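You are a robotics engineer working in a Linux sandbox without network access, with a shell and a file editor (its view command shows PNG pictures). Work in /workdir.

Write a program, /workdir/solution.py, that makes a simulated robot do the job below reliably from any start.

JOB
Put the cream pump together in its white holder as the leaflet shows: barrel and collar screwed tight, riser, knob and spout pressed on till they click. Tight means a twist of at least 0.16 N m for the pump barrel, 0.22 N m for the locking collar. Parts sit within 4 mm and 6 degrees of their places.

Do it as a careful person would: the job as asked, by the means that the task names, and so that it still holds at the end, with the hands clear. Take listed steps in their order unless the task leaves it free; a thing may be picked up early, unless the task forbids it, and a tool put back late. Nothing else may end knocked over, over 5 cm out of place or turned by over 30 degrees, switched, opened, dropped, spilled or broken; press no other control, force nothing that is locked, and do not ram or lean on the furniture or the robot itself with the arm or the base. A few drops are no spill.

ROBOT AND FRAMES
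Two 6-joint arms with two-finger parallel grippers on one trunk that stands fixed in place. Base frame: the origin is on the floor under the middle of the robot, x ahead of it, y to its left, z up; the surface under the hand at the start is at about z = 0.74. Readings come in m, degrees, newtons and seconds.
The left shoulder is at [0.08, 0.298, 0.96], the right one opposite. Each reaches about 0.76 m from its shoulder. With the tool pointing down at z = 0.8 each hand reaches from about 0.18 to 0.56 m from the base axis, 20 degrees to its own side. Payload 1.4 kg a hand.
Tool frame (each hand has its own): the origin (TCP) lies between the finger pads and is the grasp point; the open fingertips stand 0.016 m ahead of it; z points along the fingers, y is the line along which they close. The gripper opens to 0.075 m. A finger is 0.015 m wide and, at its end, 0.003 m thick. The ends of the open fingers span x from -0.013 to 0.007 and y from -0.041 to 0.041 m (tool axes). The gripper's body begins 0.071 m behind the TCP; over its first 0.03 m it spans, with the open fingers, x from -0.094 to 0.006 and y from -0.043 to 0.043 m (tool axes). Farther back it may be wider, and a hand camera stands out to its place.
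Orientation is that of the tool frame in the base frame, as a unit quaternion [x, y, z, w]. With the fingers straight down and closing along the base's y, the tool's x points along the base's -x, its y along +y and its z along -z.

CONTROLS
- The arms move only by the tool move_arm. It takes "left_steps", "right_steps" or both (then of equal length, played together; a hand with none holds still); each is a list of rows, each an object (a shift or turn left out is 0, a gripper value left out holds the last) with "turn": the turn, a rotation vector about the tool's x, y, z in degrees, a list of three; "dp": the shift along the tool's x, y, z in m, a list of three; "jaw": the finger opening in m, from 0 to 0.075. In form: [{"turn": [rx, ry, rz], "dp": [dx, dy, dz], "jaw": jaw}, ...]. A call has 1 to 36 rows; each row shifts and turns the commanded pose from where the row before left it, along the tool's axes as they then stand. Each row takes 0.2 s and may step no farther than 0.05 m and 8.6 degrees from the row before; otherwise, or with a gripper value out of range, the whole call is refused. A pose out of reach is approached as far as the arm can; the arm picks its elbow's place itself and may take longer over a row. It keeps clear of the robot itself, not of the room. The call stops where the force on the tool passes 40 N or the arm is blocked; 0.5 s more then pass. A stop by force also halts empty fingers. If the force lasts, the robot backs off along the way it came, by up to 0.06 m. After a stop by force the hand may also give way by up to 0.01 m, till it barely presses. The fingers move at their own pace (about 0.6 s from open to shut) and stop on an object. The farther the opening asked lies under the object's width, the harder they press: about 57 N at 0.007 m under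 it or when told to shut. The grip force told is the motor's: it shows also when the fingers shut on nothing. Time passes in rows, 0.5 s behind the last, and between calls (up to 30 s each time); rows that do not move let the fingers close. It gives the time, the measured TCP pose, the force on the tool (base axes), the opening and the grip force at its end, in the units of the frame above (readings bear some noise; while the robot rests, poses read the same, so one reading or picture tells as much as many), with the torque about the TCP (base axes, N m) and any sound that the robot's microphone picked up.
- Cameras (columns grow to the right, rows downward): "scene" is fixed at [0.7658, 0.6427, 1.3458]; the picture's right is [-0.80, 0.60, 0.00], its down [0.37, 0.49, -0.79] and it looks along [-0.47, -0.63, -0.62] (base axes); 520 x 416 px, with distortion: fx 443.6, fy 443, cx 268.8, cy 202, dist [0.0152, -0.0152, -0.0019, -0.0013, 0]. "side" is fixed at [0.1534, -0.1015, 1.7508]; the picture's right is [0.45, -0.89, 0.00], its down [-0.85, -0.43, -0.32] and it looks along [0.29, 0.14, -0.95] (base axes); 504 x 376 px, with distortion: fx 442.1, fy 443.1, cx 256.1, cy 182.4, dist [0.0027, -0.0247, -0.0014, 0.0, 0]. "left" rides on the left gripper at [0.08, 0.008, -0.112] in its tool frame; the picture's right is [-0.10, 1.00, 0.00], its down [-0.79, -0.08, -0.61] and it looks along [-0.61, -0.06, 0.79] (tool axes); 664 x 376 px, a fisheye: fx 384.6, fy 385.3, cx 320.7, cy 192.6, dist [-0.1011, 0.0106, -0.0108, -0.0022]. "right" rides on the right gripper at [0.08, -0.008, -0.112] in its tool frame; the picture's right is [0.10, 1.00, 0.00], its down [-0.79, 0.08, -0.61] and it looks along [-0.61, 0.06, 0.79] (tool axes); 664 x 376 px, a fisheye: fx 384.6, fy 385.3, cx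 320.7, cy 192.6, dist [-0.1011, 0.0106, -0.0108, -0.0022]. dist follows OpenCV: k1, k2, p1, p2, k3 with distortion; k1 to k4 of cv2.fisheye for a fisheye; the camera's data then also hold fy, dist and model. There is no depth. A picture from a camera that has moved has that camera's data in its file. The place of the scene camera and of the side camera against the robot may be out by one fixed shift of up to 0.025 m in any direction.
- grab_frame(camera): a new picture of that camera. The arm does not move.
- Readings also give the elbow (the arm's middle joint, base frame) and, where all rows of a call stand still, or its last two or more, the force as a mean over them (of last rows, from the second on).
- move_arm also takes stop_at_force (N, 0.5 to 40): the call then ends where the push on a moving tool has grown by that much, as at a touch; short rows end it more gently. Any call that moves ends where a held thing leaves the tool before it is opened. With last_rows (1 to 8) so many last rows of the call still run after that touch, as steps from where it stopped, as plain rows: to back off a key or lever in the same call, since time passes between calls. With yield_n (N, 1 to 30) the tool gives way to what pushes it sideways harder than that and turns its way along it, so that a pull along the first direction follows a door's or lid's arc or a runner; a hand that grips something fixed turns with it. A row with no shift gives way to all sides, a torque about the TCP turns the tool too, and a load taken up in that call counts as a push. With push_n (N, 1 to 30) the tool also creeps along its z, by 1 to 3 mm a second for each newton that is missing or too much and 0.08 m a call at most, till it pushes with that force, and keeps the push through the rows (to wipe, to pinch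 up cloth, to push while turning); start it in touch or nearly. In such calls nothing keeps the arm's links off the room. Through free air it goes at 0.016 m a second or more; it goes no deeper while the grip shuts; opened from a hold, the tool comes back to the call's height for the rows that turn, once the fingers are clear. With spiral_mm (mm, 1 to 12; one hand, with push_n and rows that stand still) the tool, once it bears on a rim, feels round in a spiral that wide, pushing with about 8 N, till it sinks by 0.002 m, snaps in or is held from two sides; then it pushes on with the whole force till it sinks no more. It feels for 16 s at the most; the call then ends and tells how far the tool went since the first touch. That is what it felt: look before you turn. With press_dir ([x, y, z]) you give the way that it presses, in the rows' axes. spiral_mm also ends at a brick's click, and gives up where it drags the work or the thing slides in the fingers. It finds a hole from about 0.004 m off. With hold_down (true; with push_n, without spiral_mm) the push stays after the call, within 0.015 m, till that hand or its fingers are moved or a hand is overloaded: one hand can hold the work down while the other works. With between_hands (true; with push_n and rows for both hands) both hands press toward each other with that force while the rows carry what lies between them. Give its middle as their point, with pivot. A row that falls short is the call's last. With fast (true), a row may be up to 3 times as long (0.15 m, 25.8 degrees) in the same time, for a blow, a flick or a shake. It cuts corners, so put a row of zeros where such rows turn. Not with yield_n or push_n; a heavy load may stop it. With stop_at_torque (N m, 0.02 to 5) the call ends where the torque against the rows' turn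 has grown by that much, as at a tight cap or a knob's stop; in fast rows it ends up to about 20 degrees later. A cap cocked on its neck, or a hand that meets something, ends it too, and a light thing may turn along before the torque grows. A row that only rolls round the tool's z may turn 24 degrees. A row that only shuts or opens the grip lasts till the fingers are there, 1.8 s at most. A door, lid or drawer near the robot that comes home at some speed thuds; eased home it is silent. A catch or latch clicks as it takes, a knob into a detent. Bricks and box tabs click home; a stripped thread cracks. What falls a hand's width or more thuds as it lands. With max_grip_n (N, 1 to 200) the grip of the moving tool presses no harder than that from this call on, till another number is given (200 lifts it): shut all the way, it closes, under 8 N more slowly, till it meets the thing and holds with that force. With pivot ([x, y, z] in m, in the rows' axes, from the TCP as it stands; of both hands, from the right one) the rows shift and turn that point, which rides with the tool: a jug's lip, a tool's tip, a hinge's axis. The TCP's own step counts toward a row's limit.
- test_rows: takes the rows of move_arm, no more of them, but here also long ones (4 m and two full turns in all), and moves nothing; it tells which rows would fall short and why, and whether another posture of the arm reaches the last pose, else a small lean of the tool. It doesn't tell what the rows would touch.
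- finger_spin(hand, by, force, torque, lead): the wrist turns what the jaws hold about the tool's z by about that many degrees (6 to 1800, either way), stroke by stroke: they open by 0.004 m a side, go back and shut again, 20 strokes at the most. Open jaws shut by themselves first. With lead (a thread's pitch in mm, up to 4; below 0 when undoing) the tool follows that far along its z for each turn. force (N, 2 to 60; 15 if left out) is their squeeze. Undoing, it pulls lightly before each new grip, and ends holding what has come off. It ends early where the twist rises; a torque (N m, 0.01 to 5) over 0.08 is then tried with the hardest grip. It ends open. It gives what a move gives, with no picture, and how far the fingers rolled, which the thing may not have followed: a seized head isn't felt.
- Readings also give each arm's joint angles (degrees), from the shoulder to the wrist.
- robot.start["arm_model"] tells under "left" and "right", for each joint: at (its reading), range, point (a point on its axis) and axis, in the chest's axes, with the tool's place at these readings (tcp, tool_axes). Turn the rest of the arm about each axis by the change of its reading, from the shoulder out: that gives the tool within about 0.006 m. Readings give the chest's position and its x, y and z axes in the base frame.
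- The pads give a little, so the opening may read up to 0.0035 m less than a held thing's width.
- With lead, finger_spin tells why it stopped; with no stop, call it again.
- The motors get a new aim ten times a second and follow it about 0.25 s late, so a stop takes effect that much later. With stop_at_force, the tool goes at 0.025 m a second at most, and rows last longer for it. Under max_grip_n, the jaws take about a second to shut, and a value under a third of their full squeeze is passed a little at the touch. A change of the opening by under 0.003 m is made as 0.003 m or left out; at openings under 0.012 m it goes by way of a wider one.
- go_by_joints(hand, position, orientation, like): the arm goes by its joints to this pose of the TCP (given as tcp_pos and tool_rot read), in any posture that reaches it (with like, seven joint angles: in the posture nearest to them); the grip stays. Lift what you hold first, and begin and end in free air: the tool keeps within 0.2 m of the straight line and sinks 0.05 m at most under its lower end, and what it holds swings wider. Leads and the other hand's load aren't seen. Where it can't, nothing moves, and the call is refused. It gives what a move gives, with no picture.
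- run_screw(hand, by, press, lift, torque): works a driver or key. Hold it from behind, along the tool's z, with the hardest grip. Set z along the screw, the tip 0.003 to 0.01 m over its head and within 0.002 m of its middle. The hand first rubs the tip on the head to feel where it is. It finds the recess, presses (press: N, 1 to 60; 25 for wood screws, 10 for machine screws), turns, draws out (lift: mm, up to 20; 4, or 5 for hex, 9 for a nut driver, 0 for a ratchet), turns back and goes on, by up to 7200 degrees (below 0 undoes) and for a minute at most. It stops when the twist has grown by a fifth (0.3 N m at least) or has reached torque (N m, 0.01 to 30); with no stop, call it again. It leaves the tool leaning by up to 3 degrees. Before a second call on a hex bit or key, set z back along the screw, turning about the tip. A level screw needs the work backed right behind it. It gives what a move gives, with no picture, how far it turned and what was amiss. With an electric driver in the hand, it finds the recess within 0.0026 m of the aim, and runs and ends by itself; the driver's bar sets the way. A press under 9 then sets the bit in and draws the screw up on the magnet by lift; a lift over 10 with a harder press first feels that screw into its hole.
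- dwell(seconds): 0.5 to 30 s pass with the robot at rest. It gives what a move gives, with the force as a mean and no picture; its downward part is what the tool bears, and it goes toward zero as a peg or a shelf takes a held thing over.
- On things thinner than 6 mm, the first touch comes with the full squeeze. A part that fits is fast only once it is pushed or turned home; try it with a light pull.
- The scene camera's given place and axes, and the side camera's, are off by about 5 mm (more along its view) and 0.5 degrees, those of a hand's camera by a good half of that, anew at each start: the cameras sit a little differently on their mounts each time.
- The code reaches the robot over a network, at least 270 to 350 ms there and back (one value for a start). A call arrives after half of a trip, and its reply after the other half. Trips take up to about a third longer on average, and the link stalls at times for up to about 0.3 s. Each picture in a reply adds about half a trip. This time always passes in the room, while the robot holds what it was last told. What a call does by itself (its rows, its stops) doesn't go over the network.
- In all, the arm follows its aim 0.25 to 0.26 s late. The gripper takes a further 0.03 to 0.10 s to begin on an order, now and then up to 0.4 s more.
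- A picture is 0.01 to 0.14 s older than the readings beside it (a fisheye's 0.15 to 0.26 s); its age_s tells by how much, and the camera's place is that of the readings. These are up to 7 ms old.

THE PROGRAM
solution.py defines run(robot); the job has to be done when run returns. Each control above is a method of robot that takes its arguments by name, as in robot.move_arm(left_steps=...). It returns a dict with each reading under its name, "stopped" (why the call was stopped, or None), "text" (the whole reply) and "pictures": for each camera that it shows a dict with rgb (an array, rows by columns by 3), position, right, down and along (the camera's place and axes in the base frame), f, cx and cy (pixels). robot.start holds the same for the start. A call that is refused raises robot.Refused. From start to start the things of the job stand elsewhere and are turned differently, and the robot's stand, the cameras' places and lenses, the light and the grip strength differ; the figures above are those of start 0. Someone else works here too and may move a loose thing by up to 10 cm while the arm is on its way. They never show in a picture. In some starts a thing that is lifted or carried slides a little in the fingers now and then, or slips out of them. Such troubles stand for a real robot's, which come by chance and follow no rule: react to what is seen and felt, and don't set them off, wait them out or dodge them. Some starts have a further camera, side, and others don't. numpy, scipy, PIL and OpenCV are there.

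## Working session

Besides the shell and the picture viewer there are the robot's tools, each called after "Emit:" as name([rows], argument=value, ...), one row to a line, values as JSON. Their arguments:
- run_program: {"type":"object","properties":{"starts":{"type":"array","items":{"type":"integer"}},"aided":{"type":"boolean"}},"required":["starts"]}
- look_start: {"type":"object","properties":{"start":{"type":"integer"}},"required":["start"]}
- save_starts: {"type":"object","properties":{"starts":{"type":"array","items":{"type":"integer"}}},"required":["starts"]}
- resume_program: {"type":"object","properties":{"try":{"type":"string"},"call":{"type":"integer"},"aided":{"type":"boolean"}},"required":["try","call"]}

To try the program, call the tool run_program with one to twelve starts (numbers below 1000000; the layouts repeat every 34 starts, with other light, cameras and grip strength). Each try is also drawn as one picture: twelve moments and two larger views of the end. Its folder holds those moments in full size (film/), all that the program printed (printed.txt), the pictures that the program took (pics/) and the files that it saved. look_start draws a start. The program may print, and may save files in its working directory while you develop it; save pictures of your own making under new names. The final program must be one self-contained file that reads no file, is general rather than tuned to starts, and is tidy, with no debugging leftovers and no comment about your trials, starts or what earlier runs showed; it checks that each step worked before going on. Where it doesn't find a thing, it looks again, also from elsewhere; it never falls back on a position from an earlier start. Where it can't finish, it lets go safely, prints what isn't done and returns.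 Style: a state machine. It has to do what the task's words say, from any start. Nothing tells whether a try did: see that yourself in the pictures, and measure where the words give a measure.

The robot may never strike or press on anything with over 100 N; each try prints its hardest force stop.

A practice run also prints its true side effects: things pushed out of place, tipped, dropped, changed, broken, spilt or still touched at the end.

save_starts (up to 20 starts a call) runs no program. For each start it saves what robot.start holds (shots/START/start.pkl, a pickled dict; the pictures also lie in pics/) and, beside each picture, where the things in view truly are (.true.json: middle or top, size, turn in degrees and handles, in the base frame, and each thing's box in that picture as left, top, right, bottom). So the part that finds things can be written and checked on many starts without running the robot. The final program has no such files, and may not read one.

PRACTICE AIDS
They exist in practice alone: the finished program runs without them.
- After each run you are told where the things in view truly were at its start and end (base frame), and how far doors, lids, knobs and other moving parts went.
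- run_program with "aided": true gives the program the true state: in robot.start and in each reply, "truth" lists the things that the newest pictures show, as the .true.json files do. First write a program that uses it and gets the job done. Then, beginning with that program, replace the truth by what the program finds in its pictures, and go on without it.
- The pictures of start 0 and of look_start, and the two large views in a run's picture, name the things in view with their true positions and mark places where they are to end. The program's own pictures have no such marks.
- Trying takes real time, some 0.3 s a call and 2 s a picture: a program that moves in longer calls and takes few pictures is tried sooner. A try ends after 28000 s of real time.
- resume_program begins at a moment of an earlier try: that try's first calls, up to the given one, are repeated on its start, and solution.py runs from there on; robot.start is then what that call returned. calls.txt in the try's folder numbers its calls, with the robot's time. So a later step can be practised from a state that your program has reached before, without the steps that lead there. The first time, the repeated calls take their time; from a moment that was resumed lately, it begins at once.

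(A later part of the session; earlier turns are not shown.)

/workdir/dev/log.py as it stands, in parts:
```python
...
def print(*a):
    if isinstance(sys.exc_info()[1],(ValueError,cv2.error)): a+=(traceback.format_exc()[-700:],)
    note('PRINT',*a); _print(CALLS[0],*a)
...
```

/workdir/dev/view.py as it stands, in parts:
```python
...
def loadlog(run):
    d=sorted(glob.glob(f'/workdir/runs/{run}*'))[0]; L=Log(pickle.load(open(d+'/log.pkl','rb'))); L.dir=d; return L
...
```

Emit:
run_program(starts=[148,149,150,151,152,153,154,155,156,157,158,159])

```text
start 148: the program ran to its end; ended at 1460 s after 891 calls; force stops 0; side effects: none; picture: runs/055_start148/film.png
truly, at the start (base frame, m): valve body middle [0.322, 0.273, 0.766], turned -61.0 degrees; valve ball middle [0.583, 0.31, 0.747], turned 70.0 degrees; valve ball middle [0.53, 0.259, 0.755], turned 3.0 degrees; return spring middle [0.571, 0.075, 0.767], turned -87.0 degrees; pump plunger middle [0.635, 0.386, 0.777], turned -135.0 degrees; cover plate middle [0.31, -0.341, 0.751], turned 73.0 degrees; pump barrel middle [0.314, -0.029, 0.76], turned -48.0 degrees; riser tube middle [0.486, -0.254, 0.808], turned -91.0 degrees; locking collar middle [0.642, -0.331, 0.75], turned 34.0 degrees; pump knob middle [0.559, -0.116, 0.752], turned 26.0 degrees; pump spout middle [0.486, -0.329, 0.779], turned -91.0 degrees; green plug middle [0.3, 0.558, 0.747], turned -90.0 degrees; red plug middle [0.384, 0.558, 0.747], turned -90.0 degrees; blue plug middle [0.342, 0.628, 0.747], turned -90.0 degrees; yellow plug middle [0.426, 0.628, 0.747], turned -90.0 degrees; drying board middle [0.436, -0.253, 0.76], turned -91.0 degrees
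truly, at the end (base frame, m): valve body middle [0.489, 0.002, 0.768], turned -90.0 degrees; return spring middle [0.489, 0.031, 0.805], turned -71.0 degrees; pump plunger middle [0.489, 0.031, 0.87], turned -176.0 degrees; cover plate middle [0.488, 0.001, 0.851], turned -91.0 degrees; pump barrel middle [0.489, 0.031, 0.819], turned -150.0 degrees; riser tube middle [0.489, -0.033, 0.835], turned -75.0 degrees; locking collar middle [0.489, 0.031, 0.867], turned 51.0 degrees; pump knob middle [0.489, 0.031, 0.91], turned 23.0 degrees; pump spout middle [0.464, -0.034, 0.897], turned -89.0 degrees; green plug middle [0.3, 0.558, 0.747], turned -90.0 degrees; red plug middle [0.384, 0.558, 0.747], turned -90.0 degrees; blue plug middle [0.342, 0.628, 0.747], turned -90.0 degrees; yellow plug middle [0.426, 0.628, 0.747], turned -90.0 degrees; drying board middle [0.436, -0.253, 0.76], turned -91.0 degrees; yellow price ticket middle [0.45, -0.729, 0.77], turned -90.0 degrees; drying board middle [0.448, 0.245, 0.752], turned -90.0 degrees
85 The body is in place.
119 The first ball is in place.
143 The second ball is in place.
311 The barrel is in place.
357 The riser is in place.
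402 The spring is in place.
441 The plunger is in place.
508 The cover is in place.
729 The collar is in place.
785 The knob is in place.
889 The spout is in place.
891 The pump is together.

start 149: the program ran to its end; ended at 1629 s after 947 calls; force stops 0; side effects: none; picture: runs/055_start149/film.png
truly, at the start (base frame, m): valve body middle [0.554, 0.352, 0.765], turned 101.0 degrees; valve ball middle [0.358, 0.29, 0.747], turned -177.0 degrees; valve ball middle [0.346, 0.206, 0.747], turned -81.0 degrees; return spring middle [0.64, -0.069, 0.767], turned 147.0 degrees; pump plunger middle [0.635, 0.371, 0.777], turned -137.0 degrees; cover plate middle [0.38, -0.272, 0.753], turned -3.0 degrees; pump barrel middle [0.441, -0.117, 0.76], turned -133.0 degrees; riser tube middle [0.548, -0.3, 0.808], turned -90.0 degrees; locking collar middle [0.34, -0.031, 0.75], turned -87.0 degrees; pump knob middle [0.487, -0.444, 0.752], turned -75.0 degrees; pump spout middle [0.549, -0.375, 0.779], turned -90.0 degrees; drying board middle [0.515, 0.175, 0.752], turned -84.0 degrees; drying board middle [0.498, -0.3, 0.76], turned -90.0 degrees; green plug middle [0.35, 0.508, 0.747], turned -90.0 degrees; red plug middle [0.434, 0.508, 0.747], turned -90.0 degrees
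truly, at the end (base frame, m): valve body middle [0.539, -0.048, 0.768], turned -90.0 degrees; return spring middle [0.538, -0.019, 0.805], turned 121.0 degrees; pump plunger middle [0.538, -0.019, 0.87], turned 178.0 degrees; cover plate middle [0.539, -0.05, 0.851], turned -91.0 degrees; pump barrel middle [0.539, -0.019, 0.819], turned -171.0 degrees; riser tube middle [0.539, -0.083, 0.835], turned -61.0 degrees; locking collar middle [0.539, -0.019, 0.867], turned 165.0 degrees; pump knob middle [0.538, -0.019, 0.91], turned 2.0 degrees; pump spout middle [0.514, -0.083, 0.897], turned -90.0 degrees; green plug middle [0.35, 0.508, 0.747], turned -90.0 degrees; blue plug middle [0.392, 0.578, 0.747], turned -90.0 degrees; red plug middle [0.434, 0.508, 0.747], turned -90.0 degrees; yellow plug middle [0.476, 0.578, 0.747], turned -90.0 degrees; drying board middle [0.498, -0.3, 0.76], turned -90.0 degrees
112 The body is in place.
138 The first ball is in place.
175 The second ball is in place.
361 The barrel is in place.
446 The riser is in place.
498 The spring is in place.
546 The plunger is in place.
628 The cover is in place.
821 The collar is in place.
877 The knob is in place.
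945 The spout is in place.
947 The pump is together.

start 150: the program ran to its end; ended at 1587 s after 937 calls; force stops 0; side effects: none; picture: runs/055_start150/film.png
truly, at the start (base frame, m): valve body middle [0.282, -0.036, 0.76], turned -28.0 degrees; valve ball middle [0.41, 0.132, 0.755], turned -83.0 degrees; valve ball middle [0.442, 0.107, 0.755], turned -70.0 degrees; return spring middle [0.549, -0.123, 0.767], turned 133.0 degrees; pump plunger middle [0.371, 0.182, 0.785], turned 75.0 degrees; cover plate middle [0.565, -0.229, 0.746], turned -68.0 degrees; pump barrel middle [0.567, 0.194, 0.76], turned 81.0 degrees; riser tube middle [0.433, -0.376, 0.808], turned -95.0 degrees; locking collar middle [0.32, -0.18, 0.75], turned -138.0 degrees; pump knob middle [0.458, -0.201, 0.752], turned -30.0 degrees; pump spout middle [0.427, -0.451, 0.779], turned -95.0 degrees; drying board middle [0.382, 0.158, 0.752], turned -94.0 degrees; drying board middle [0.383, -0.371, 0.76], turned -95.0 degrees; yellow price ticket middle [0.4, -0.829, 0.77], turned -90.0 degrees; red plug middle [0.334, 0.458, 0.747], turned -90.0 degrees; green plug middle [0.25, 0.458, 0.747], turned -90.0 degrees
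truly, at the end (base frame, m): valve body middle [0.438, -0.099, 0.768], turned -90.0 degrees; return spring middle [0.439, -0.071, 0.805], turned 140.0 degrees; pump plunger middle [0.439, -0.069, 0.87], turned 112.0 degrees; cover plate middle [0.438, -0.1, 0.851], turned -92.0 degrees; pump barrel middle [0.438, -0.07, 0.819], turned -118.0 degrees; riser tube middle [0.438, -0.134, 0.835], turned -63.0 degrees; locking collar middle [0.438, -0.07, 0.867], turned 143.0 degrees; pump knob middle [0.439, -0.069, 0.91], turned -20.0 degrees; pump spout middle [0.414, -0.133, 0.897], turned -90.0 degrees; green plug middle [0.25, 0.458, 0.747], turned -90.0 degrees; blue plug middle [0.292, 0.528, 0.747], turned -90.0 degrees; drying board middle [0.383, -0.371, 0.76], turned -95.0 degrees; drying board middle [0.382, 0.159, 0.752], turned -94.0 degrees
82 The body is in place.
110 The first ball is in place.
143 The second ball is in place.
148 Setback: the barrel is not where it was.
343 The barrel is in place.
401 The riser is in place.
470 The spring is in place.
514 The plunger is in place.
671 The cover is in place.
825 The collar is in place.
890 The knob is in place.
935 The spout is in place.
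937 The pump is together.

start 151: the program ran to its end; ended at 1287 s after 783 calls; force stops 1, the hardest at 40 N; side effects: none; picture: runs/055_start151/film.png
truly, at the start (base frame, m): valve body middle [0.252, 0.116, 0.76], turned 100.0 degrees; valve ball middle [0.5, 0.324, 0.747], turned 167.0 degrees; valve ball middle [0.418, 0.119, 0.755], turned -30.0 degrees; return spring middle [0.254, -0.021, 0.767], turned -141.0 degrees; pump plunger middle [0.526, 0.042, 0.777], turned -19.0 degrees; cover plate middle [0.272, -0.183, 0.751], turned -56.0 degrees; pump barrel middle [0.547, 0.242, 0.76], turned 103.0 degrees; riser tube middle [0.448, -0.3, 0.808], turned -90.0 degrees; locking collar middle [0.551, -0.229, 0.75], turned 104.0 degrees; pump knob middle [0.302, -0.336, 0.76], turned 88.0 degrees; pump spout middle [0.449, -0.375, 0.779], turned -90.0 degrees; drying board middle [0.398, 0.195, 0.752], turned -90.0 degrees; drying board middle [0.398, -0.3, 0.76], turned -90.0 degrees; red plug middle [0.334, 0.508, 0.747], turned -90.0 degrees; green plug middle [0.25, 0.508, 0.747], turned -90.0 degrees; leaflet middle [0.729, 0.038, 0.873], turned -98.0 degrees
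truly, at the end (base frame, m): valve body middle [0.439, -0.048, 0.768], turned -90.0 degrees; valve ball middle [0.438, -0.083, 0.763], turned 87.0 degrees; valve ball middle [0.438, -0.019, 0.769], turned -155.0 degrees; return spring middle [0.44, -0.019, 0.805], turned 149.0 degrees; pump plunger middle [0.439, -0.019, 0.87], turned -33.0 degrees; cover plate middle [0.439, -0.05, 0.851], turned -92.0 degrees; pump barrel middle [0.439, -0.019, 0.819], turned 164.0 degrees; riser tube middle [0.439, -0.083, 0.835], turned -44.0 degrees; locking collar middle [0.439, -0.019, 0.867], turned 138.0 degrees; pump knob middle [0.439, -0.019, 0.91], turned 54.0 degrees; pump spout middle [0.414, -0.084, 0.897], turned -89.0 degrees; green plug middle [0.25, 0.508, 0.747], turned -90.0 degrees; red plug middle [0.334, 0.508, 0.747], turned -90.0 degrees; blue plug middle [0.292, 0.578, 0.747], turned -90.0 degrees; yellow plug middle [0.376, 0.578, 0.747], turned -90.0 degrees; drying board middle [0.398, -0.3, 0.76], turned -90.0 degrees
89 The body is in place.
118 The first ball is in place.
146 The second ball is in place.
302 The barrel is in place.
356 The riser is in place.
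404 The spring is in place.
450 The plunger is in place.
521 The cover is in place.
685 The collar is in place.
739 The knob is in place.
781 The spout is in place.
783 The pump is together.

start 152: the program ran to its end; ended at 1604 s after 876 calls; force stops 0; side effects: none; picture: runs/055_start152/film.png
truly, at the start (base frame, m): valve body middle [0.262, 0.119, 0.768], turned 180.0 degrees; valve ball middle [0.242, -0.067, 0.747], turned -30.0 degrees; valve ball middle [0.479, 0.302, 0.747], turned -88.0 degrees; return spring middle [0.329, -0.197, 0.767], turned -90.0 degrees; pump plunger middle [0.306, -0.044, 0.777], turned 97.0 degrees; cover plate middle [0.41, -0.323, 0.754], turned 78.0 degrees; pump barrel middle [0.245, -0.185, 0.76], turned -131.0 degrees; riser tube middle [0.473, -0.38, 0.808], turned -102.0 degrees; locking collar middle [0.454, -0.144, 0.754], turned -156.0 degrees; pump knob middle [0.26, -0.341, 0.752], turned 45.0 degrees; pump spout middle [0.457, -0.454, 0.779], turned -102.0 degrees; drying board middle [0.334, 0.135, 0.752], turned -87.0 degrees; drying board middle [0.424, -0.369, 0.76], turned -102.0 degrees; leaflet middle [0.683, -0.108, 0.873], turned -90.0 degrees; red plug middle [0.284, 0.458, 0.747], turned -90.0 degrees; green plug middle [0.2, 0.458, 0.747], turned -90.0 degrees
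truly, at the end (base frame, m): valve body middle [0.388, -0.099, 0.768], turned -91.0 degrees; valve ball middle [0.388, -0.071, 0.769], turned -108.0 degrees; return spring middle [0.388, -0.069, 0.805], turned -23.0 degrees; pump plunger middle [0.388, -0.069, 0.87], turned 76.0 degrees; cover plate middle [0.388, -0.101, 0.851], turned -93.0 degrees; pump barrel middle [0.388, -0.07, 0.819], turned -115.0 degrees; riser tube middle [0.388, -0.134, 0.835], turned -76.0 degrees; locking collar middle [0.388, -0.07, 0.867], turned -85.0 degrees; pump knob middle [0.388, -0.069, 0.91], turned -47.0 degrees; pump spout middle [0.363, -0.134, 0.897], turned -91.0 degrees; red plug middle [0.284, 0.458, 0.747], turned -90.0 degrees; green plug middle [0.2, 0.458, 0.747], turned -90.0 degrees; drying board middle [0.424, -0.369, 0.76], turned -102.0 degrees; yellow price ticket middle [0.35, -0.829, 0.77], turned -90.0 degrees; drying board middle [0.334, 0.135, 0.752], turned -87.0 degrees
76 The body is in place.
98 The first ball is in place.
131 The second ball is in place.
311 The barrel is in place.
358 The riser is in place.
400 The spring is in place.
448 The plunger is in place.
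494 The cover is in place.
507 Setback: the collar slipped out of the fingers.
707 The collar is in place.
712 Setback: the knob has gone.
805 The knob is in place.
874 The spout is in place.
876 The pump is together.

start 153: the program ran to its end; ended at 1404 s after 869 calls; force stops 0; side effects: none; picture: runs/055_start153/film.png
truly, at the start (base frame, m): valve body middle [0.603, 0.257, 0.76], turned 129.0 degrees; valve ball middle [0.299, 0.068, 0.747], turned -159.0 degrees; valve ball middle [0.632, 0.009, 0.747], turned -29.0 degrees; return spring middle [0.337, 0.413, 0.767], turned -3.0 degrees; pump plunger middle [0.552, -0.097, 0.777], turned -84.0 degrees; cover plate middle [0.497, -0.412, 0.751], turned -15.0 degrees; pump barrel middle [0.353, -0.077, 0.76], turned -170.0 degrees; riser tube middle [0.448, -0.25, 0.808], turned -90.0 degrees; locking collar middle [0.576, -0.211, 0.75], turned -81.0 degrees; pump knob middle [0.257, -0.258, 0.752], turned -120.0 degrees; pump spout middle [0.449, -0.325, 0.779], turned -90.0 degrees; drying board middle [0.398, -0.25, 0.76], turned -90.0 degrees; drying board middle [0.398, 0.245, 0.752], turned -90.0 degrees; leaflet middle [0.734, -0.091, 0.873], turned -91.0 degrees
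truly, at the end (base frame, m): valve body middle [0.438, 0.002, 0.768], turned -90.0 degrees; return spring middle [0.439, 0.031, 0.805], turned 4.0 degrees; pump plunger middle [0.439, 0.031, 0.87], turned -59.0 degrees; cover plate middle [0.438, 0.0, 0.851], turned -92.0 degrees; pump barrel middle [0.439, 0.031, 0.819], turned 148.0 degrees; riser tube middle [0.438, -0.033, 0.835], turned -77.0 degrees; locking collar middle [0.439, 0.031, 0.867], turned -61.0 degrees; pump knob middle [0.439, 0.031, 0.91], turned -6.0 degrees; pump spout middle [0.414, -0.034, 0.897], turned -89.0 degrees; green plug middle [0.25, 0.558, 0.747], turned -90.0 degrees; red plug middle [0.334, 0.558, 0.747], turned -90.0 degrees; blue plug middle [0.292, 0.628, 0.747], turned -90.0 degrees; yellow plug middle [0.376, 0.628, 0.747], turned -90.0 degrees; yellow price ticket middle [0.4, -0.729, 0.77], turned -90.0 degrees; drying board middle [0.398, 0.245, 0.752], turned -90.0 degrees; drying board middle [0.398, -0.25, 0.76], turned -90.0 degrees
91 The body is in place.
115 The first ball is in place.
144 The second ball is in place.
304 The barrel is in place.
360 The riser is in place.
396 The spring is in place.
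434 The plunger is in place.
546 The cover is in place.
776 The collar is in place.
827 The knob is in place.
867 The spout is in place.
869 The pump is together.

start 154: the program ran to its end; ended at 1538 s after 876 calls; force stops 0; side effects: none; picture: runs/055_start154/film.png
truly, at the start (base frame, m): valve body middle [0.416, 0.374, 0.767], turned -15.0 degrees; valve ball middle [0.281, 0.341, 0.747], turned 70.0 degrees; valve ball middle [0.476, 0.137, 0.755], turned 61.0 degrees; return spring middle [0.269, 0.29, 0.752], turned -101.0 degrees; pump plunger middle [0.322, 0.083, 0.777], turned -27.0 degrees; cover plate middle [0.287, -0.046, 0.746], turned -117.0 degrees; pump barrel middle [0.562, 0.144, 0.76], turned 120.0 degrees; riser tube middle [0.448, -0.25, 0.808], turned -90.0 degrees; locking collar middle [0.604, -0.342, 0.75], turned 168.0 degrees; pump knob middle [0.367, -0.27, 0.76], turned -125.0 degrees; pump spout middle [0.449, -0.325, 0.779], turned -90.0 degrees; drying board middle [0.398, 0.245, 0.752], turned -90.0 degrees; drying board middle [0.398, -0.25, 0.76], turned -90.0 degrees; leaflet middle [0.735, 0.026, 0.873], turned -91.0 degrees; red plug middle [0.334, 0.558, 0.747], turned -90.0 degrees
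truly, at the end (base frame, m): valve body middle [0.439, 0.001, 0.768], turned -90.0 degrees; return spring middle [0.44, 0.031, 0.805], turned 47.0 degrees; pump plunger middle [0.439, 0.03, 0.87], turned 26.0 degrees; cover plate middle [0.439, 0.0, 0.851], turned -92.0 degrees; pump barrel middle [0.439, 0.03, 0.819], turned 109.0 degrees; riser tube middle [0.439, -0.034, 0.835], turned -56.0 degrees; locking collar middle [0.439, 0.03, 0.867], turned -171.0 degrees; pump knob middle [0.439, 0.03, 0.91], turned -147.0 degrees; pump spout middle [0.414, -0.034, 0.897], turned -90.0 degrees; green plug middle [0.25, 0.558, 0.747], turned -90.0 degrees; red plug middle [0.334, 0.558, 0.747], turned -90.0 degrees; blue plug middle [0.292, 0.628, 0.747], turned -90.0 degrees; yellow plug middle [0.376, 0.628, 0.747], turned -90.0 degrees; drying board middle [0.398, -0.25, 0.76], turned -90.0 degrees; yellow price ticket middle [0.4, -0.729, 0.77], turned -90.0 degrees; drying board middle [0.398, 0.245, 0.752], turned -90.0 degrees
86 The body is in place.
114 The first ball is in place.
147 The second ball is in place.
320 The barrel is in place.
332 Setback: the riser slipped out of the fingers.
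407 The riser is in place.
467 The spring is in place.
503 The plunger is in place.
566 The cover is in place.
775 The collar is in place.
836 The knob is in place.
873 The spout is in place.
876 The pump is together.

start 155: the program ran to its end; ended at 1939 s after 1081 calls; force stops 0; side effects: none; picture: runs/055_start155/film.png
truly, at the start (base frame, m): valve body middle [0.337, 0.347, 0.767], turned 8.0 degrees; valve ball middle [0.56, 0.136, 0.747], turned 46.0 degrees; valve ball middle [0.451, 0.092, 0.747], turned -3.0 degrees; return spring middle [0.498, 0.414, 0.767], turned -136.0 degrees; pump plunger middle [0.633, 0.276, 0.777], turned 2.0 degrees; cover plate middle [0.605, 0.003, 0.746], turned 93.0 degrees; pump barrel middle [0.351, 0.242, 0.768], turned 52.0 degrees; riser tube middle [0.494, -0.236, 0.808], turned -91.0 degrees; locking collar middle [0.594, -0.228, 0.75], turned 158.0 degrees; pump knob middle [0.29, -0.33, 0.752], turned -69.0 degrees; pump spout middle [0.493, -0.311, 0.779], turned -91.0 degrees; drying board middle [0.448, 0.245, 0.752], turned -90.0 degrees; drying board middle [0.444, -0.236, 0.76], turned -91.0 degrees; green plug middle [0.3, 0.558, 0.747], turned -90.0 degrees; red plug middle [0.384, 0.558, 0.747], turned -90.0 degrees
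truly, at the end (base frame, m): valve body middle [0.489, 0.002, 0.768], turned -90.0 degrees; valve ball middle [0.489, -0.033, 0.763], turned 36.0 degrees; valve ball middle [0.489, 0.031, 0.769], turned 43.0 degrees; return spring middle [0.489, 0.029, 0.805], turned -159.0 degrees; pump plunger middle [0.489, 0.031, 0.87], turned -24.0 degrees; cover plate middle [0.489, 0.0, 0.851], turned -91.0 degrees; pump barrel middle [0.489, 0.031, 0.819], turned 166.0 degrees; riser tube middle [0.489, -0.033, 0.835], turned -78.0 degrees; locking collar middle [0.489, 0.031, 0.867], turned -157.0 degrees; pump knob middle [0.489, 0.031, 0.91], turned 38.0 degrees; pump spout middle [0.464, -0.034, 0.897], turned -89.0 degrees; green plug middle [0.3, 0.558, 0.747], turned -90.0 degrees; red plug middle [0.384, 0.558, 0.747], turned -90.0 degrees; blue plug middle [0.342, 0.628, 0.747], turned -90.0 degrees; yellow plug middle [0.426, 0.628, 0.747], turned -90.0 degrees; yellow price ticket middle [0.45, -0.729, 0.77], turned -90.0 degrees
109 The body is in place.
112 Setback: no way to bring the first ball.
216 The first ball is in place.
222 Setback: the second ball is not on its seat.
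297 The second ball is in place.
455 The barrel is in place.
496 The riser is in place.
574 The spring is in place.
624 The plunger is in place.
726 The cover is in place.
980 The collar is in place.
1037 The knob is in place.
1079 The spout is in place.
1081 The pump is together.

start 156: the program ran to its end; ended at 1341 s after 791 calls; force stops 0; side effects: none; picture: runs/055_start156/film.png
truly, at the start (base frame, m): valve body middle [0.562, 0.169, 0.76], turned -76.0 degrees; valve ball middle [0.284, 0.158, 0.755], turned -122.0 degrees; valve ball middle [0.321, 0.036, 0.755], turned -174.0 degrees; return spring middle [0.475, -0.011, 0.767], turned -73.0 degrees; pump plunger middle [0.469, 0.111, 0.777], turned -171.0 degrees; cover plate middle [0.36, -0.524, 0.751], turned 30.0 degrees; pump barrel middle [0.249, 0.211, 0.768], turned -21.0 degrees; riser tube middle [0.484, -0.393, 0.808], turned -88.0 degrees; locking collar middle [0.453, -0.18, 0.754], turned 89.0 degrees; pump knob middle [0.254, -0.279, 0.752], turned 136.0 degrees; pump spout middle [0.487, -0.468, 0.779], turned -88.0 degrees; drying board middle [0.33, 0.122, 0.752], turned -90.0 degrees; drying board middle [0.434, -0.394, 0.76], turned -88.0 degrees; red plug middle [0.284, 0.408, 0.747], turned -90.0 degrees; green plug middle [0.2, 0.408, 0.747], turned -90.0 degrees; yellow plug middle [0.326, 0.478, 0.747], turned -90.0 degrees
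truly, at the end (base frame, m): valve body middle [0.388, -0.149, 0.768], turned -90.0 degrees; return spring middle [0.388, -0.121, 0.805], turned -69.0 degrees; pump plunger middle [0.389, -0.121, 0.87], turned -162.0 degrees; cover plate middle [0.389, -0.151, 0.851], turned -92.0 degrees; pump barrel middle [0.388, -0.12, 0.819], turned 135.0 degrees; riser tube middle [0.388, -0.184, 0.835], turned -57.0 degrees; locking collar middle [0.388, -0.12, 0.867], turned -25.0 degrees; pump knob middle [0.389, -0.121, 0.91], turned -87.0 degrees; pump spout middle [0.364, -0.184, 0.897], turned -91.0 degrees; blue plug middle [0.242, 0.478, 0.747], turned -90.0 degrees; red plug middle [0.284, 0.408, 0.747], turned -90.0 degrees; yellow plug middle [0.326, 0.478, 0.747], turned -90.0 degrees; drying board middle [0.434, -0.394, 0.76], turned -88.0 degrees
78 The body is in place.
112 The first ball is in place.
142 The second ball is in place.
294 The barrel is in place.
332 The riser is in place.
391 The spring is in place.
436 The plunger is in place.
504 The cover is in place.
684 The collar is in place.
745 The knob is in place.
789 The spout is in place.
791 The pump is together.

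start 157: the program ran to its end; ended at 1490 s after 832 calls; force stops 0; side effects: none; picture: runs/055_start157/film.png
truly, at the start (base frame, m): valve body middle [0.588, 0.112, 0.76], turned -25.0 degrees; valve ball middle [0.231, -0.037, 0.747], turned -35.0 degrees; valve ball middle [0.473, 0.064, 0.747], turned 178.0 degrees; return spring middle [0.308, -0.024, 0.752], turned -9.0 degrees; pump plunger middle [0.498, -0.002, 0.777], turned -65.0 degrees; cover plate middle [0.497, -0.499, 0.746], turned 81.0 degrees; pump barrel middle [0.413, 0.23, 0.768], turned -115.0 degrees; riser tube middle [0.398, -0.4, 0.808], turned -90.0 degrees; locking collar middle [0.253, -0.215, 0.75], turned -144.0 degrees; pump knob middle [0.22, -0.294, 0.752], turned 151.0 degrees; pump spout middle [0.399, -0.475, 0.779], turned -90.0 degrees; drying board middle [0.348, -0.4, 0.76], turned -90.0 degrees; red plug middle [0.284, 0.408, 0.747], turned -90.0 degrees; blue plug middle [0.242, 0.478, 0.747], turned -90.0 degrees; yellow plug middle [0.326, 0.478, 0.747], turned -90.0 degrees; green plug middle [0.2, 0.408, 0.747], turned -90.0 degrees
truly, at the end (base frame, m): valve body middle [0.388, -0.149, 0.768], turned -90.0 degrees; valve ball middle [0.388, -0.119, 0.769], turned -28.0 degrees; valve ball middle [0.387, -0.183, 0.763], turned 123.0 degrees; return spring middle [0.387, -0.119, 0.805], turned 74.0 degrees; pump plunger middle [0.388, -0.119, 0.87], turned -58.0 degrees; cover plate middle [0.388, -0.15, 0.851], turned -92.0 degrees; pump barrel middle [0.388, -0.12, 0.819], turned 29.0 degrees; riser tube middle [0.388, -0.184, 0.835], turned -49.0 degrees; locking collar middle [0.388, -0.12, 0.867], turned -57.0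 degrees; pump knob middle [0.388, -0.119, 0.91], turned 75.0 degrees; pump spout middle [0.363, -0.183, 0.897], turned -91.0 degrees; green plug middle [0.2, 0.408, 0.747], turned -90.0 degrees; red plug middle [0.284, 0.408, 0.747], turned -90.0 degrees; yellow plug middle [0.326, 0.478, 0.747], turned -90.0 degrees; drying board middle [0.348, -0.4, 0.76], turned -90.0 degrees; drying board middle [0.332, 0.129, 0.752], turned -98.0 degrees
48 Setback: the body is not where it was.
118 The body is in place.
145 The first ball is in place.
174 The second ball is in place.
345 The barrel is in place.
382 The riser is in place.
428 The spring is in place.
470 The plunger is in place.
552 The cover is in place.
710 The collar is in place.
773 The knob is in place.
830 The spout is in place.
832 The pump is together.

start 158: the program ran to its end; ended at 1317 s after 808 calls; force stops 0; side effects: none; picture: runs/055_start158/film.png
truly, at the start (base frame, m): valve body middle [0.623, 0.432, 0.76], turned -37.0 degrees; valve ball middle [0.451, 0.302, 0.755], turned 5.0 degrees; valve ball middle [0.544, 0.338, 0.755], turned 124.0 degrees; return spring middle [0.312, 0.105, 0.767], turned 136.0 degrees; pump plunger middle [0.364, 0.359, 0.785], turned -28.0 degrees; cover plate middle [0.368, -0.002, 0.746], turned 44.0 degrees; pump barrel middle [0.626, 0.047, 0.761], turned -28.0 degrees; riser tube middle [0.498, -0.2, 0.808], turned -90.0 degrees; locking collar middle [0.385, 0.118, 0.75], turned -30.0 degrees; pump knob middle [0.65, -0.336, 0.752], turned -17.0 degrees; pump spout middle [0.499, -0.275, 0.779], turned -90.0 degrees; drying board middle [0.448, 0.295, 0.752], turned -90.0 degrees; drying board middle [0.448, -0.2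, 0.76], turned -90.0 degrees; yellow price ticket middle [0.45, -0.679, 0.77], turned -90.0 degrees; green plug middle [0.3, 0.608, 0.747], turned -90.0 degrees; lane divider middle [0.548, -0.679, 0.769], turned -90.0 degrees
truly, at the end (base frame, m): valve body middle [0.489, 0.052, 0.768], turned -90.0 degrees; return spring middle [0.487, 0.081, 0.805], turned -149.0 degrees; pump plunger middle [0.489, 0.081, 0.87], turned -14.0 degrees; cover plate middle [0.488, 0.05, 0.851], turned -92.0 degrees; pump barrel middle [0.489, 0.081, 0.819], turned 91.0 degrees; riser tube middle [0.489, 0.017, 0.835], turned -78.0 degrees; locking collar middle [0.489, 0.081, 0.867], turned 8.0 degrees; pump knob middle [0.489, 0.081, 0.91], turned 21.0 degrees; pump spout middle [0.464, 0.016, 0.897], turned -90.0 degrees; green plug middle [0.3, 0.608, 0.747], turned -90.0 degrees; red plug middle [0.384, 0.608, 0.747], turned -90.0 degrees; blue plug middle [0.342, 0.678, 0.747], turned -90.0 degrees; drying board middle [0.448, 0.295, 0.752], turned -90.0 degrees; yellow plug middle [0.426, 0.678, 0.747], turned -90.0 degrees; yellow price ticket middle [0.45, -0.679, 0.77], turned -90.0 degrees; green price ticket middle [0.45, -0.742, 0.77], turned -90.0 degrees
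76 The body is in place.
104 The first ball is in place.
129 The second ball is in place.
297 The barrel is in place.
346 The riser is in place.
404 The spring is in place.
457 The plunger is in place.
525 The cover is in place.
687 The collar is in place.
754 The knob is in place.
806 The spout is in place.
808 The pump is together.

start 159: the program ran to its end; ended at 2000 s after 1432 calls; force stops 0; side effects: none; picture: runs/055_start159/film.png
truly, at the start (base frame, m): valve body middle [0.405, 0.242, 0.768], turned -35.0 degrees; valve ball middle [0.581, 0.291, 0.755], turned -106.0 degrees; valve ball middle [0.566, 0.232, 0.755], turned -88.0 degrees; return spring middle [0.525, 0.023, 0.767], turned -15.0 degrees; pump plunger middle [0.297, 0.153, 0.777], turned 149.0 degrees; cover plate middle [0.266, -0.396, 0.751], turned -117.0 degrees; pump barrel middle [0.472, 0.064, 0.76], turned -53.0 degrees; riser tube middle [0.446, -0.306, 0.808], turned -92.0 degrees; locking collar middle [0.38, -0.127, 0.755], turned -169.0 degrees; pump knob middle [0.553, -0.149, 0.752], turned -91.0 degrees; pump spout middle [0.445, -0.381, 0.779], turned -92.0 degrees; drying board middle [0.489, 0.244, 0.752], turned -94.0 degrees; drying board middle [0.396, -0.304, 0.76], turned -92.0 degrees; yellow price ticket middle [0.4, -0.779, 0.77], turned -90.0 degrees; red plug middle [0.334, 0.508, 0.747], turned -90.0 degrees
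truly, at the end (base frame, m): valve body middle [0.438, -0.048, 0.768], turned -90.0 degrees; return spring middle [0.525, 0.023, 0.767], turned -15.0 degrees; pump plunger middle [0.297, 0.153, 0.777], turned 149.0 degrees; cover plate middle [0.266, -0.396, 0.751], turned -117.0 degrees; pump barrel middle [0.439, -0.019, 0.818], turned -67.0 degrees; riser tube middle [0.446, -0.306, 0.808], turned -92.0 degrees; locking collar middle [0.38, -0.127, 0.755], turned -169.0 degrees; pump knob middle [0.553, -0.149, 0.752], turned -91.0 degrees; pump spout middle [0.445, -0.381, 0.779], turned -92.0 degrees; green plug middle [0.25, 0.508, 0.747], turned -90.0 degrees; yellow plug middle [0.376, 0.578, 0.747], turned -90.0 degrees; drying board middle [0.396, -0.304, 0.76], turned -92.0 degrees; yellow price ticket middle [0.4, -0.779, 0.77], turned -90.0 degrees; drying board middle [0.489, 0.244, 0.752], turned -94.0 degrees
80 The body is in place.
118 The first ball is in place.
152 The second ball is in place.
416 Setback: the barrel does not get tight.
788 Setback: the barrel does not get tight.
1107 Setback: the barrel does not get tight.
1427 Setback: the barrel does not get tight.
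1432 Not done: barrel, riser, spring, plunger, cover, collar, knob, spout
```

```bash
cd /workdir; awk '$1>=152 && $1<=420' runs/055_start159/notes.txt | grep -v look | cut -c1-260 | head -50; cat dev/tq3.py; cat dev/c5.py
```

```text
152   < measure True [0. 0. 0. 0. 0. 0.] strain [-0.2 -0.4  0.2] F [-0.  1.  2.] gap 75.0
152 == advance second ball t=293 cpu=103 mem=274
152 PRINT The second ball is in place.
152 == plan barrel t=293 cpu=103 mem=274
152   plan barrel [476.  63. 762.] t90 y-53 | left cost 5.4 at [ 0.  0. 70.] tilt 25>70 seat
152 == fetch barrel t=293 cpu=108 mem=274
161   < grip strain [ 0.8  0.6 -0.3] F [-3.  1.  1.] gap 39.4 off [-0.3 -0.1 -0.2  0.  -0.1  0.7]
163 == insert barrel t=313 cpu=109 mem=274
167   < watch right True
184   < align None [-0.3 -0.6  0.   1.5 -0.2 19.4] strain [0.3 0.1 0.4] F [-1.  1. -1.] gap 39.4
184   < offer None [-0.3 -0.6  0.   1.5 -0.2 19.4] strain [0.3 0.1 0.4] F [-1.  1. -1.] gap 39.4
187   < lower True [-0.7 -1.   0.   3.2 -1.2  7.5] strain [ 1.6 -0.3  2.2] F [-1.  1.  3.] gap 39.4
187 == fasten barrel t=346 cpu=113 mem=274
416 PRINT Setback: the barrel does not get tight.
416 == recover barrel t=682 cpu=114 mem=276
416 == check barrel t=682 cpu=114 mem=276
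"tq3.py RUNS : end of each screwing as angle:torque, | = new grip"
from view import *
import os
for run in sorted(r for r in os.listdir('../runs') if r.startswith(tuple(sys.argv[1:]))):
    L=loadlog(run); C={e[1]:e for e in L if e[0]=='call'}; cur=[]; part=''
    for e in L:
        if e[0]=='note' and e[2].startswith('== fasten'): part=e[2].split()[2]; cur=[]
        if e[0]=='torque': cur.append((e[1],e[2]))
        if e[0]=='note' and '< screw' in e[2]:
            ang=0;last=0;out=[]
            for c,x in cur:
                rows=C[c][3].get('left_steps') or C[c][3]['right_steps']; ang+=sum(length(r['turn']) for r in rows)
                out.append(('| ' if c!=last+1 else '')+('%.0f:'%ang if x>=0.7 else '')+'%.0f'%(x*100)); last=c
            i=next(k for k,(c,x) in enumerate(cur) if x>0.25); o=out[max(i-1,0):]
            print(run[4:],part[:3],' '.join(o if len(o)<34 else [t for t in o[:-20] if ':' in t]+['..']+o[-20:]))
"c5.py RUN a b : moves"
from view import *
L=loadlog(sys.argv[1]); a,b=map(int,sys.argv[2:4]); TQ={e[1]:e[2] for e in L if e[0]=='torque'}
for e in L:
    if e[0]=='call' and a<=e[1]<=b and e[2]=='move_arm':
        r=e[4]; h='left' if 'left_steps' in e[3] else 'right'; rows=e[3][h+'_steps']
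        print(e[1],h[0],len(rows),'%.0f'%sum(length(x['turn']) for x in rows),np.round(r[h+'_joint angles']).astype(int)[[0,1,3,4,5,6]],np.round(r[h+'_force']).astype(int),'Tz',r[h+'_wrist_torque'][2],'%.2f'%TQ.get(e[1],0),'gap',round(r[h+'_finger_gap']*1e3,1),(np.array(r[h+'_tcp_pos'])*1e3).round(1),r.get('heard',''))
```

```bash
cd /workdir/dev && python - <<'E'
from view import *
for r in (159,151):
    L=loadlog(f'055_start{r}')
    for e in L:
        if e[0]=='call' and e[2]=='move_arm' and (e[4].get('heard') or e[4].get('stopped')): print(r,e[1],e[4].get('heard'),str(e[4].get('stopped'))[:150])
E
```

```text
151 129 None stopped in row 1 (left hand): the force on the tool passed its limit at 40 N (the readings are from after the stop); the commanded pose is now the mea
151 352 snap None
151 728 snap None
151 777 snap None
```

```bash
cd /workdir/dev && python c5.py 055_start159 184 416 | awk 'NR<14 || NR%9==0 || NR>215' | cut -c1-130; awk '$1>=416 && $1<=470' ../runs/055_start159/notes.txt | cut -c1-200 | head -24; python view.py 055_start159 168,183,418,1430 barrel 0.08
```

```text
184 l 1 0 [ 27  29 126 -40  43 -14] [-1  1 -1] Tz -0.01 0.00 gap 39.4 [423.7 -10.1 870.2] 
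185 l 2 0 [ 27  30 126 -42  43 -14] [ 0 -1  0] Tz -0.02 0.00 gap 39.4 [424.2 -10.1 864.5] 
186 l 2 0 [ 27  31 126 -43  43 -14] [0 1 1] Tz -0.03 0.00 gap 39.4 [423.9 -10.4 858.7] 
187 l 1 0 [ 27  32 126 -44  43 -14] [-1  1  3] Tz 0.0 0.00 gap 39.4 [425.  -10.6 857.9] 
188 r 17 40 [-45 -12 109  63  90   4] [ 1 -1  0] Tz -0.06 0.00 gap 74.6 [ 243.6 -479.8 1007.3] 
189 l 3 16 [ 24  36 114 -22  27 -30] [-2 -2 -1] Tz 0.09 0.10 gap 39.4 [426.7 -11.  860.2] 
190 l 3 14 [ 22  45  89  24  16 -65] [-8  0  0] Tz 0.0 0.03 gap 39.4 [436.1  -9.3 862.6] 
191 l 1 0 [ 21  46  88  26  16 -66] [-7  0 -1] Tz 0.01 0.00 gap 39.4 [439.1  -7.6 863.3] 
192 l 1 0 [ 21  45  89  25  16 -66] [-1 -1 -2] Tz 0.02 0.00 gap 51.3 [439.4  -7.5 863.2] 
193 l 21 144 [ 56  59  60  69 156 106] [-3  9  2] Tz -0.03 0.00 gap 51.3 [435.5 -22.8 851.9] 
194 l 1 1 [ 56  60  60  69 156 106] [0 0 1] Tz -0.03 0.00 gap 51.3 [435.6 -20.5 844.8] 
195 l 1 0 [ 56  60  60  69 156 106] [ 0 -2  1] Tz -0.03 0.00 gap 51.3 [434.3 -20.5 841.2] 
196 l 1 0 [ 56  60  60  70 156 106] [ 1 -7  1] Tz 0.03 0.00 gap 40.3 [433.8 -19.  841.3] 
201 l 3 16 [ 37  30 136 -60  82   4] [-2 -1  3] Tz 0.09 0.10 gap 40.1 [429.1 -16.1 853. ] 
210 l 1 0 [ 56  61  59  71 156 107] [-1  0  2] Tz -0.03 0.00 gap 39.9 [432.7 -19.7 839.5] 
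219 l 3 14 [ 21  48  84  33  14 -71] [-6 -2  4] Tz 0.07 0.10 gap 39.4 [437.2  -7.3 858.8] 
228 l 3 16 [ 50  33 128 -48 124  21] [ 0 -3  1] Tz 0.17 0.18 gap 39.4 [434.4 -22.1 849.1] 
237 l 21 146 [ 57  60  59  70 156 107] [-1  4  0] Tz -0.03 0.00 gap 51.3 [432.5 -22.  843.2] 
246 l 3 16 [ 30  32 132 -56  59  -5] [-4  0  4] Tz 0.1 0.12 gap 39.4 [429.1 -11.4 850.4] 
255 l 3 18 [ 56  42  99   6 155  62] [ 1 -6  1] Tz 0.05 0.08 gap 39.9 [436.4 -21.6 838.3] 
264 l 1 0 [ 21  49  84  33  14 -72] [-1  0  0] Tz 0.01 0.00 gap 39.9 [437.7  -6.5 856.3] 
273 l 3 16 [ 37  32 136 -61  82   4] [-1  0 -3] Tz 0.08 0.08 gap 40.3 [430.9 -17.2 848.8] 
282 l 1 0 [  21   63   56   74   14 -100] [-12  -2   1] Tz 0.01 0.00 gap 40.3 [442.   -9.1 855.3] 
291 l 1 7 [ 54  36 120 -35 140  32] [ 2 -4  1] Tz 0.1 0.13 gap 39.8 [434.5 -22.9 840.5] 
300 l 2 7 [ 30  33 132 -55  58  -5] [-4  2  6] Tz 0.1 0.11 gap 39.4 [428.6 -11.2 847. ] 
309 l 1 0 [  21   63   57   74   15 -100] [ 6 -1  0] Tz 0.01 0.00 gap 39.4 [442.3  -7.5 854. ] 
318 l 1 7 [ 55  38 114 -23 146  41] [ 0 -4  0] Tz 0.15 0.17 gap 39.3 [435.9 -22.8 838.8] 
327 l 1 3 [ 40  32 136 -61  91   7] [-4  3  5] Tz 0.12 0.12 gap 39.3 [431.3 -17.3 846.4] 
336 l 2 7 [ 22  40 107 -12  21 -39] [-6  2  4] Tz 0.09 0.12 gap 39.3 [431.7  -6.6 850.9] 
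345 l 2 8 [ 56  51  80  41 157  87] [ 0 -7  2] Tz 0.13 0.17 gap 39.4 [434.9 -20.4 832.4] 
354 l 1 7 [ 42  32 135 -59  96   8] [ 3 -4 -2] Tz 0.06 0.07 gap 39.3 [429.8 -17.2 845. ] 
363 l 2 7 [ 22  41 104  -5  20 -44] [-7  2  5] Tz 0.11 0.15 gap 39.3 [432.2  -4.8 849.8] 
372 l 1 0 [ 56  61  60  70 156 107] [0 2 2] Tz 0.01 0.00 gap 39.8 [432.8 -18.5 834.4] 
381 l 1 7 [ 44  32 134 -58 105  12] [-2 -2  2] Tz 0.17 0.18 gap 39.3 [432.8 -19.  845.9] 
390 l 2 7 [ 23  38 113 -23  25 -31] [-5  1  5] Tz 0.11 0.13 gap 39.3 [430.   -7.2 850.1] 
399 l 1 0 [ 56  61  60  69 156 106] [ 0 -2  1] Tz -0.02 0.00 gap 51.3 [432.7 -19.3 833. ] 
400 l 1 0 [ 56  61  60  69 156 106] [-2  7  1] Tz -0.01 0.00 gap 39.8 [432.6 -19.3 832.9] 
401 l 2 8 [ 57  52  79  41 157  88] [ 1 -7  2] Tz -0.01 0.03 gap 39.4 [435.4 -20.1 832.8] 
402 l 2 8 [ 56  45  94  14 156  68] [ 0 -6  4] Tz 0.06 0.09 gap 39.4 [436.1 -22.3 834.1] 
403 l 1 8 [ 56  40 106  -6 152  53] [ 0 -6  1] Tz 0.13 0.16 gap 39.4 [436.1 -22.6 836.6] 
404 l 1 7 [ 55  38 114 -24 146  41] [ 0 -4  1] Tz 0.11 0.13 gap 39.4 [435.7 -22.8 838.3] 
405 l 1 7 [ 54  36 120 -35 139  32] [ 2 -6 -1] Tz 0.15 0.18 gap 39.4 [435.1 -22.2 840.2] 
406 l 1 7 [ 52  34 125 -44 132  26] [ 0 -4  1] Tz 0.11 0.13 gap 39.4 [435.  -21.7 841.6] 
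407 l 1 7 [ 50  33 129 -50 123  20] [ 1 -3 -1] Tz 0.11 0.12 gap 39.4 [433.9 -20.6 842.9] 
408 l 1 7 [ 47  33 132 -55 114  16] [ 0 -2  2] Tz 0.14 0.15 gap 39.4 [432.5 -19.9 843.4] 
409 l 1 7 [ 45  32 134 -59 105  12] [ 0 -3  0] Tz 0.13 0.14 gap 39.4 [431.6 -18.4 844.8] 
410 l 1 7 [ 42  32 136 -61  95   8] [ 4 -5 -3] Tz 0.03 0.03 gap 39.4 [430.8 -17.1 845.6] 
411 l 1 7 [ 38  32 136 -61  86   5] [0 0 2] Tz 0.13 0.13 gap 39.4 [430.3 -15.3 845.7] 
412 l 2 7 [ 35  32 136 -61  76   2] [-4  2  4] Tz 0.09 0.10 gap 39.4 [429.5 -13.6 845.8] 
413 l 2 7 [ 33  33 135 -60  67  -2] [-3  1  4] Tz 0.09 0.10 gap 39.4 [428.7 -11.7 846. ] 
414 l 2 7 [ 30  33 132 -57  57  -5] [-5  2  6] Tz 0.07 0.09 gap 39.4 [428.3 -10.  846.1] 
415 l 2 7 [ 27  34 129 -52  48 -10] [-4  1  4] Tz 0.07 0.09 gap 39.4 [428.9  -9.  846.7] 
416 l 2 7 [ 25  35 125 -45  40 -15] [-5  2  5] Tz 0.1 0.00 gap 39.4 [429.8  -7.9 847.3] 
416 PRINT Setback: the barrel does not get tight.
416 == recover barrel t=682 cpu=114 mem=276
416 == check barrel t=682 cpu=114 mem=276
421   < watch left True
422     look l body 0.64/63 barrel 0.61/116 [ -0.1  -0.1   0.  -28.7   1.1  20.2]
422   < measure True [-0.1 -0.1 -0.   0.3  1.1 -0. ] strain [-0.4  0.1  0.5] F [-0. -0.  2.] gap 75.0
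422 == regrip barrel t=695 cpu=116 mem=276
425     look r barrel 0.43/98 barrel [443. -22. 819.] t1 y-144
428     look r barrel 0.57/139 barrel [443. -22. 819.] t0 y-144
430     look r barrel 0.58/146 barrel [442. -22. 819.] t0 y-144
432   < grip strain [-0.3 -0.1 -0. ] F [4. 4. 2.] gap 39.9 off [-0.   0.  -0.1 -0.7  0.   0.3]
432 == fasten barrel t=717 cpu=118 mem=276Traceback (most recent call last):
  File "/workdir/dev/view.py", line 25, in <module>
    R=[draw(L,int(n.rstrip('p')),focus,size,plain=n.endswith('p')) for n in sys.argv[2].split(',')]
       ~~~~^^^^^^^^^^^^^^^^^^^^^^^^^^^^^^^^^^^^^^^^^^^^^^^^^^^^^^^
  File "/workdir/dev/view.py", line 11, in draw
    n=next(e[1] for e in L if e[0]=='call' and e[1]>=n and 'pictures' in e[4]); p=picture_at(L,n); F=[e for e in L if e[0]=='fit' and e[1]==n]
StopIteration
```

```bash
cd /workdir && for p in barrel collar; do echo $p; for r in runs/05[1245]_* runs/041_*; do awk -v r=$(basename $r) -v p=$p '$3=="insert"{on=($4==p)} on&&$3=="align"{a=$0} on&&$3=="lower"&&$4=="True"{sub(/.*True /,""); sub(/ F.*/,""); print substr(r,10), $0; on=0}' $r/notes.txt 2>/dev/null; done | tr -d '[]' | awk '{printf "%s: %s,%s h%s s%s | ", $1,$5,$6,$7,$11; if(NR%5==0) print ""}'; echo; done; cd dev; python view.py 055_start159 168,183,422,430 barrel 0.08
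```

```text
barrel
109: -0.3,0.2 h9. s2. | 110: 0.3,0.6 h9.3 s2.3 | 112: -0.7,-0.7 h9.8 s2.8 | 113: -0.7,-1.4 h11.5 s4.4 | 113: -0.2,-0.1 h9.1 s2.1 | 
114: 0.3,-0.1 h8.7 s1.8 | 115: 0.,1. h8.8 s1.8 | 122: -0.6,0.3 h9.7 s2.7 | 123: 0.5,0.4 h9. s2. | 125: 1.4,-2.7 h9.5 s2.5 | 
130: 0.3,-0.8 h9.3 s2.6 | 132: -0.7,0.8 h10. s3. | 136: -0.3,0.3 h10.5 s3.5 | 137: 0.4,0.1 h8.7 s2.9 | 138: 0.4,-2.9 h10.4 s3.3 | 
139: 0.9,0.2 h9.8 s2.8 | 140: -0.7,-1.7 h9.8 s2.8 | 141: 1.4,-1.7 h9. s2.6 | 142: -0.6,0.8 h9.6 s2.6 | 143: 0.3,-0.3 h8.6 s1.6 | 
144: -1.4,-0.6 h8.8 s2.8 | 145: 1.1,-1.4 h9.4 s2.4 | 145: -0.2,-0.3 h9.7 s2.7 | 146: -1.8,-0.6 h9.5 s2.4 | 147: 1.6,0.5 h9.3 s2.3 | 
10: -1.7,-0.4 h9.1 s2. | 11: 0.7,-2.6 h10.5 s3.5 | 12: 0.7,0.1 h9.5 s2.4 | 13: 1.2,0.4 h8.7 s1.8 | 4: -0.3,-0.3 h8.9 s2. | 
5: 1.,-1.3 h11.1 s4.1 | 6: -0.5,1.1 h9.3 s2.4 | 7: -0.3,-2. h9.5 s2.4 | 9: -0.8,-0.4 h8.8 s1.9 | 148: 0.6,-1.9 h9.1 s2.1 | 
149: 0.8,-0.4 h9.2 s3. | 150: -1.1,-1.4 h8.7 s2.6 | 151: 0.1,-1.7 h9.2 s2.3 | 152: 0.7,-1.2 h10. s2.9 | 153: 1.3,-0.1 h9.1 s2.7 | 
154: 0.5,-0.6 h12. s3.4 | 155: 0.4,-1.1 h9.1 s2. | 156: 1.4,-0.8 h9.6 s2.5 | 157: -1.3,0.3 h9. s2.1 | 158: -0.1,-0.2 h9. s2. | 
159: 3.2,-1.2 h7.5 s2.2 | 102: 0.2,-0.3 h12.7 s3.6 | 103: 0.5,-0.3 h9.4 s2.5 | 104: -0.7,-2.5 h9.7 s2.7 | 105: 0.5,-0.8 h8.9 s2.7 | 
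106: 0.4,0.4 h9.2 s2.2 | 107: -0.2,-0.9 h9.2 s2.2 | 111: -0.7,0.6 h9.9 s2.9 | 116: -0.5,-0.8 h9. s3. | 127: 0.5,-0.8 h8.9 s1.9 | 
129: -0.5,0.2 h9.6 s2.7 | 133: -1.2,-0.9 h9.6 s2.6 | 
collar
109: -0.4,1.2 h10.3 s3.4 | 110: 0.2,0.3 h9.9 s3.9 | 112: 0.6,-1.2 h9.8 s3.8 | 113: -0.7,-0.6 h9.7 s3.7 | 114: -0.4,0.7 h9.7 s3.7 | 
115: 0.6,0.4 h8.8 s2.8 | 122: 0.4,0.9 h11.3 s4.1 | 123: 1.2,-1.7 h9.4 s3.4 | 125: 0.,0.3 h11.3 s3.2 | 130: 0.3,-1.6 h11.9 s5.1 | 
132: -1.,-0.5 h10. s4. | 136: -0.5,0.5 h9.1 s3.1 | 137: -0.6,-0.2 h11.8 s4. | 138: -0.7,-0.1 h9.2 s3.2 | 139: 0.7,-0.2 h9.5 s3.5 | 
140: 1.2,-0.3 h10.4 s4.4 | 141: -0.1,1. h10.3 s4.3 | 142: 0.,-0.9 h10.2 s3.2 | 143: 1.,-0.8 h9.1 s3.1 | 144: 0.6,0.1 h9.9 s3.3 | 
145: -0.6,0.2 h9.1 s3.1 | 146: 1.,0.4 h9.2 s3.2 | 147: 0.,-0.3 h10.1 s4.1 | 11: -1.1,-0.4 h10. s3.9 | 12: 0.7,-0.5 h11. s4. | 
13: 0.5,0.4 h9. s3. | 4: 0.4,0.4 h9.8 s3.8 | 5: 0.9,0.8 h9.6 s3.5 | 6: -0.6,0.1 h10.8 s3.9 | 9: -0.8,-0.7 h9.5 s3.5 | 
148: 0.3,-0. h11.3 s3.4 | 149: 0.4,0.2 h11.7 s3.5 | 150: -0.5,-0.5 h10.1 s4.1 | 151: -0.1,1. h9.4 s3.4 | 152: -0.1,-1.2 h9.5 s3.5 | 
153: 0.4,0.4 h9.7 s3.7 | 154: 1.,0.9 h9.1 s3.1 | 155: 0.2,0.7 h8.9 s3. | 156: 1.3,1.4 h9.7 s3.7 | 157: 1.9,-0.1 h11.6 s3. | 
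158: 1.2,0.2 h9.9 s3.9 | 102: -0.1,-0.7 h9.4 s3.2 | 103: 0.6,-0.7 h10.4 s4.4 | 104: -0.2,-0.6 h9.5 s3.5 | 105: 0.9,-0.4 h9.5 s3.5 | 
106: 0.,1.5 h9.9 s3.7 | 107: 0.5,0.2 h10.1 s4.1 | 111: 0.4,-0.1 h10.1 s4.1 | 116: -1.1,-0.4 h10. s4. | 127: 0.6,-0.4 h10.2 s3.2 | 
129: -0.1,-0.6 h10.1 s4.1 | 133: 0.4,-0.1 h9.7 s3.7 | 
```

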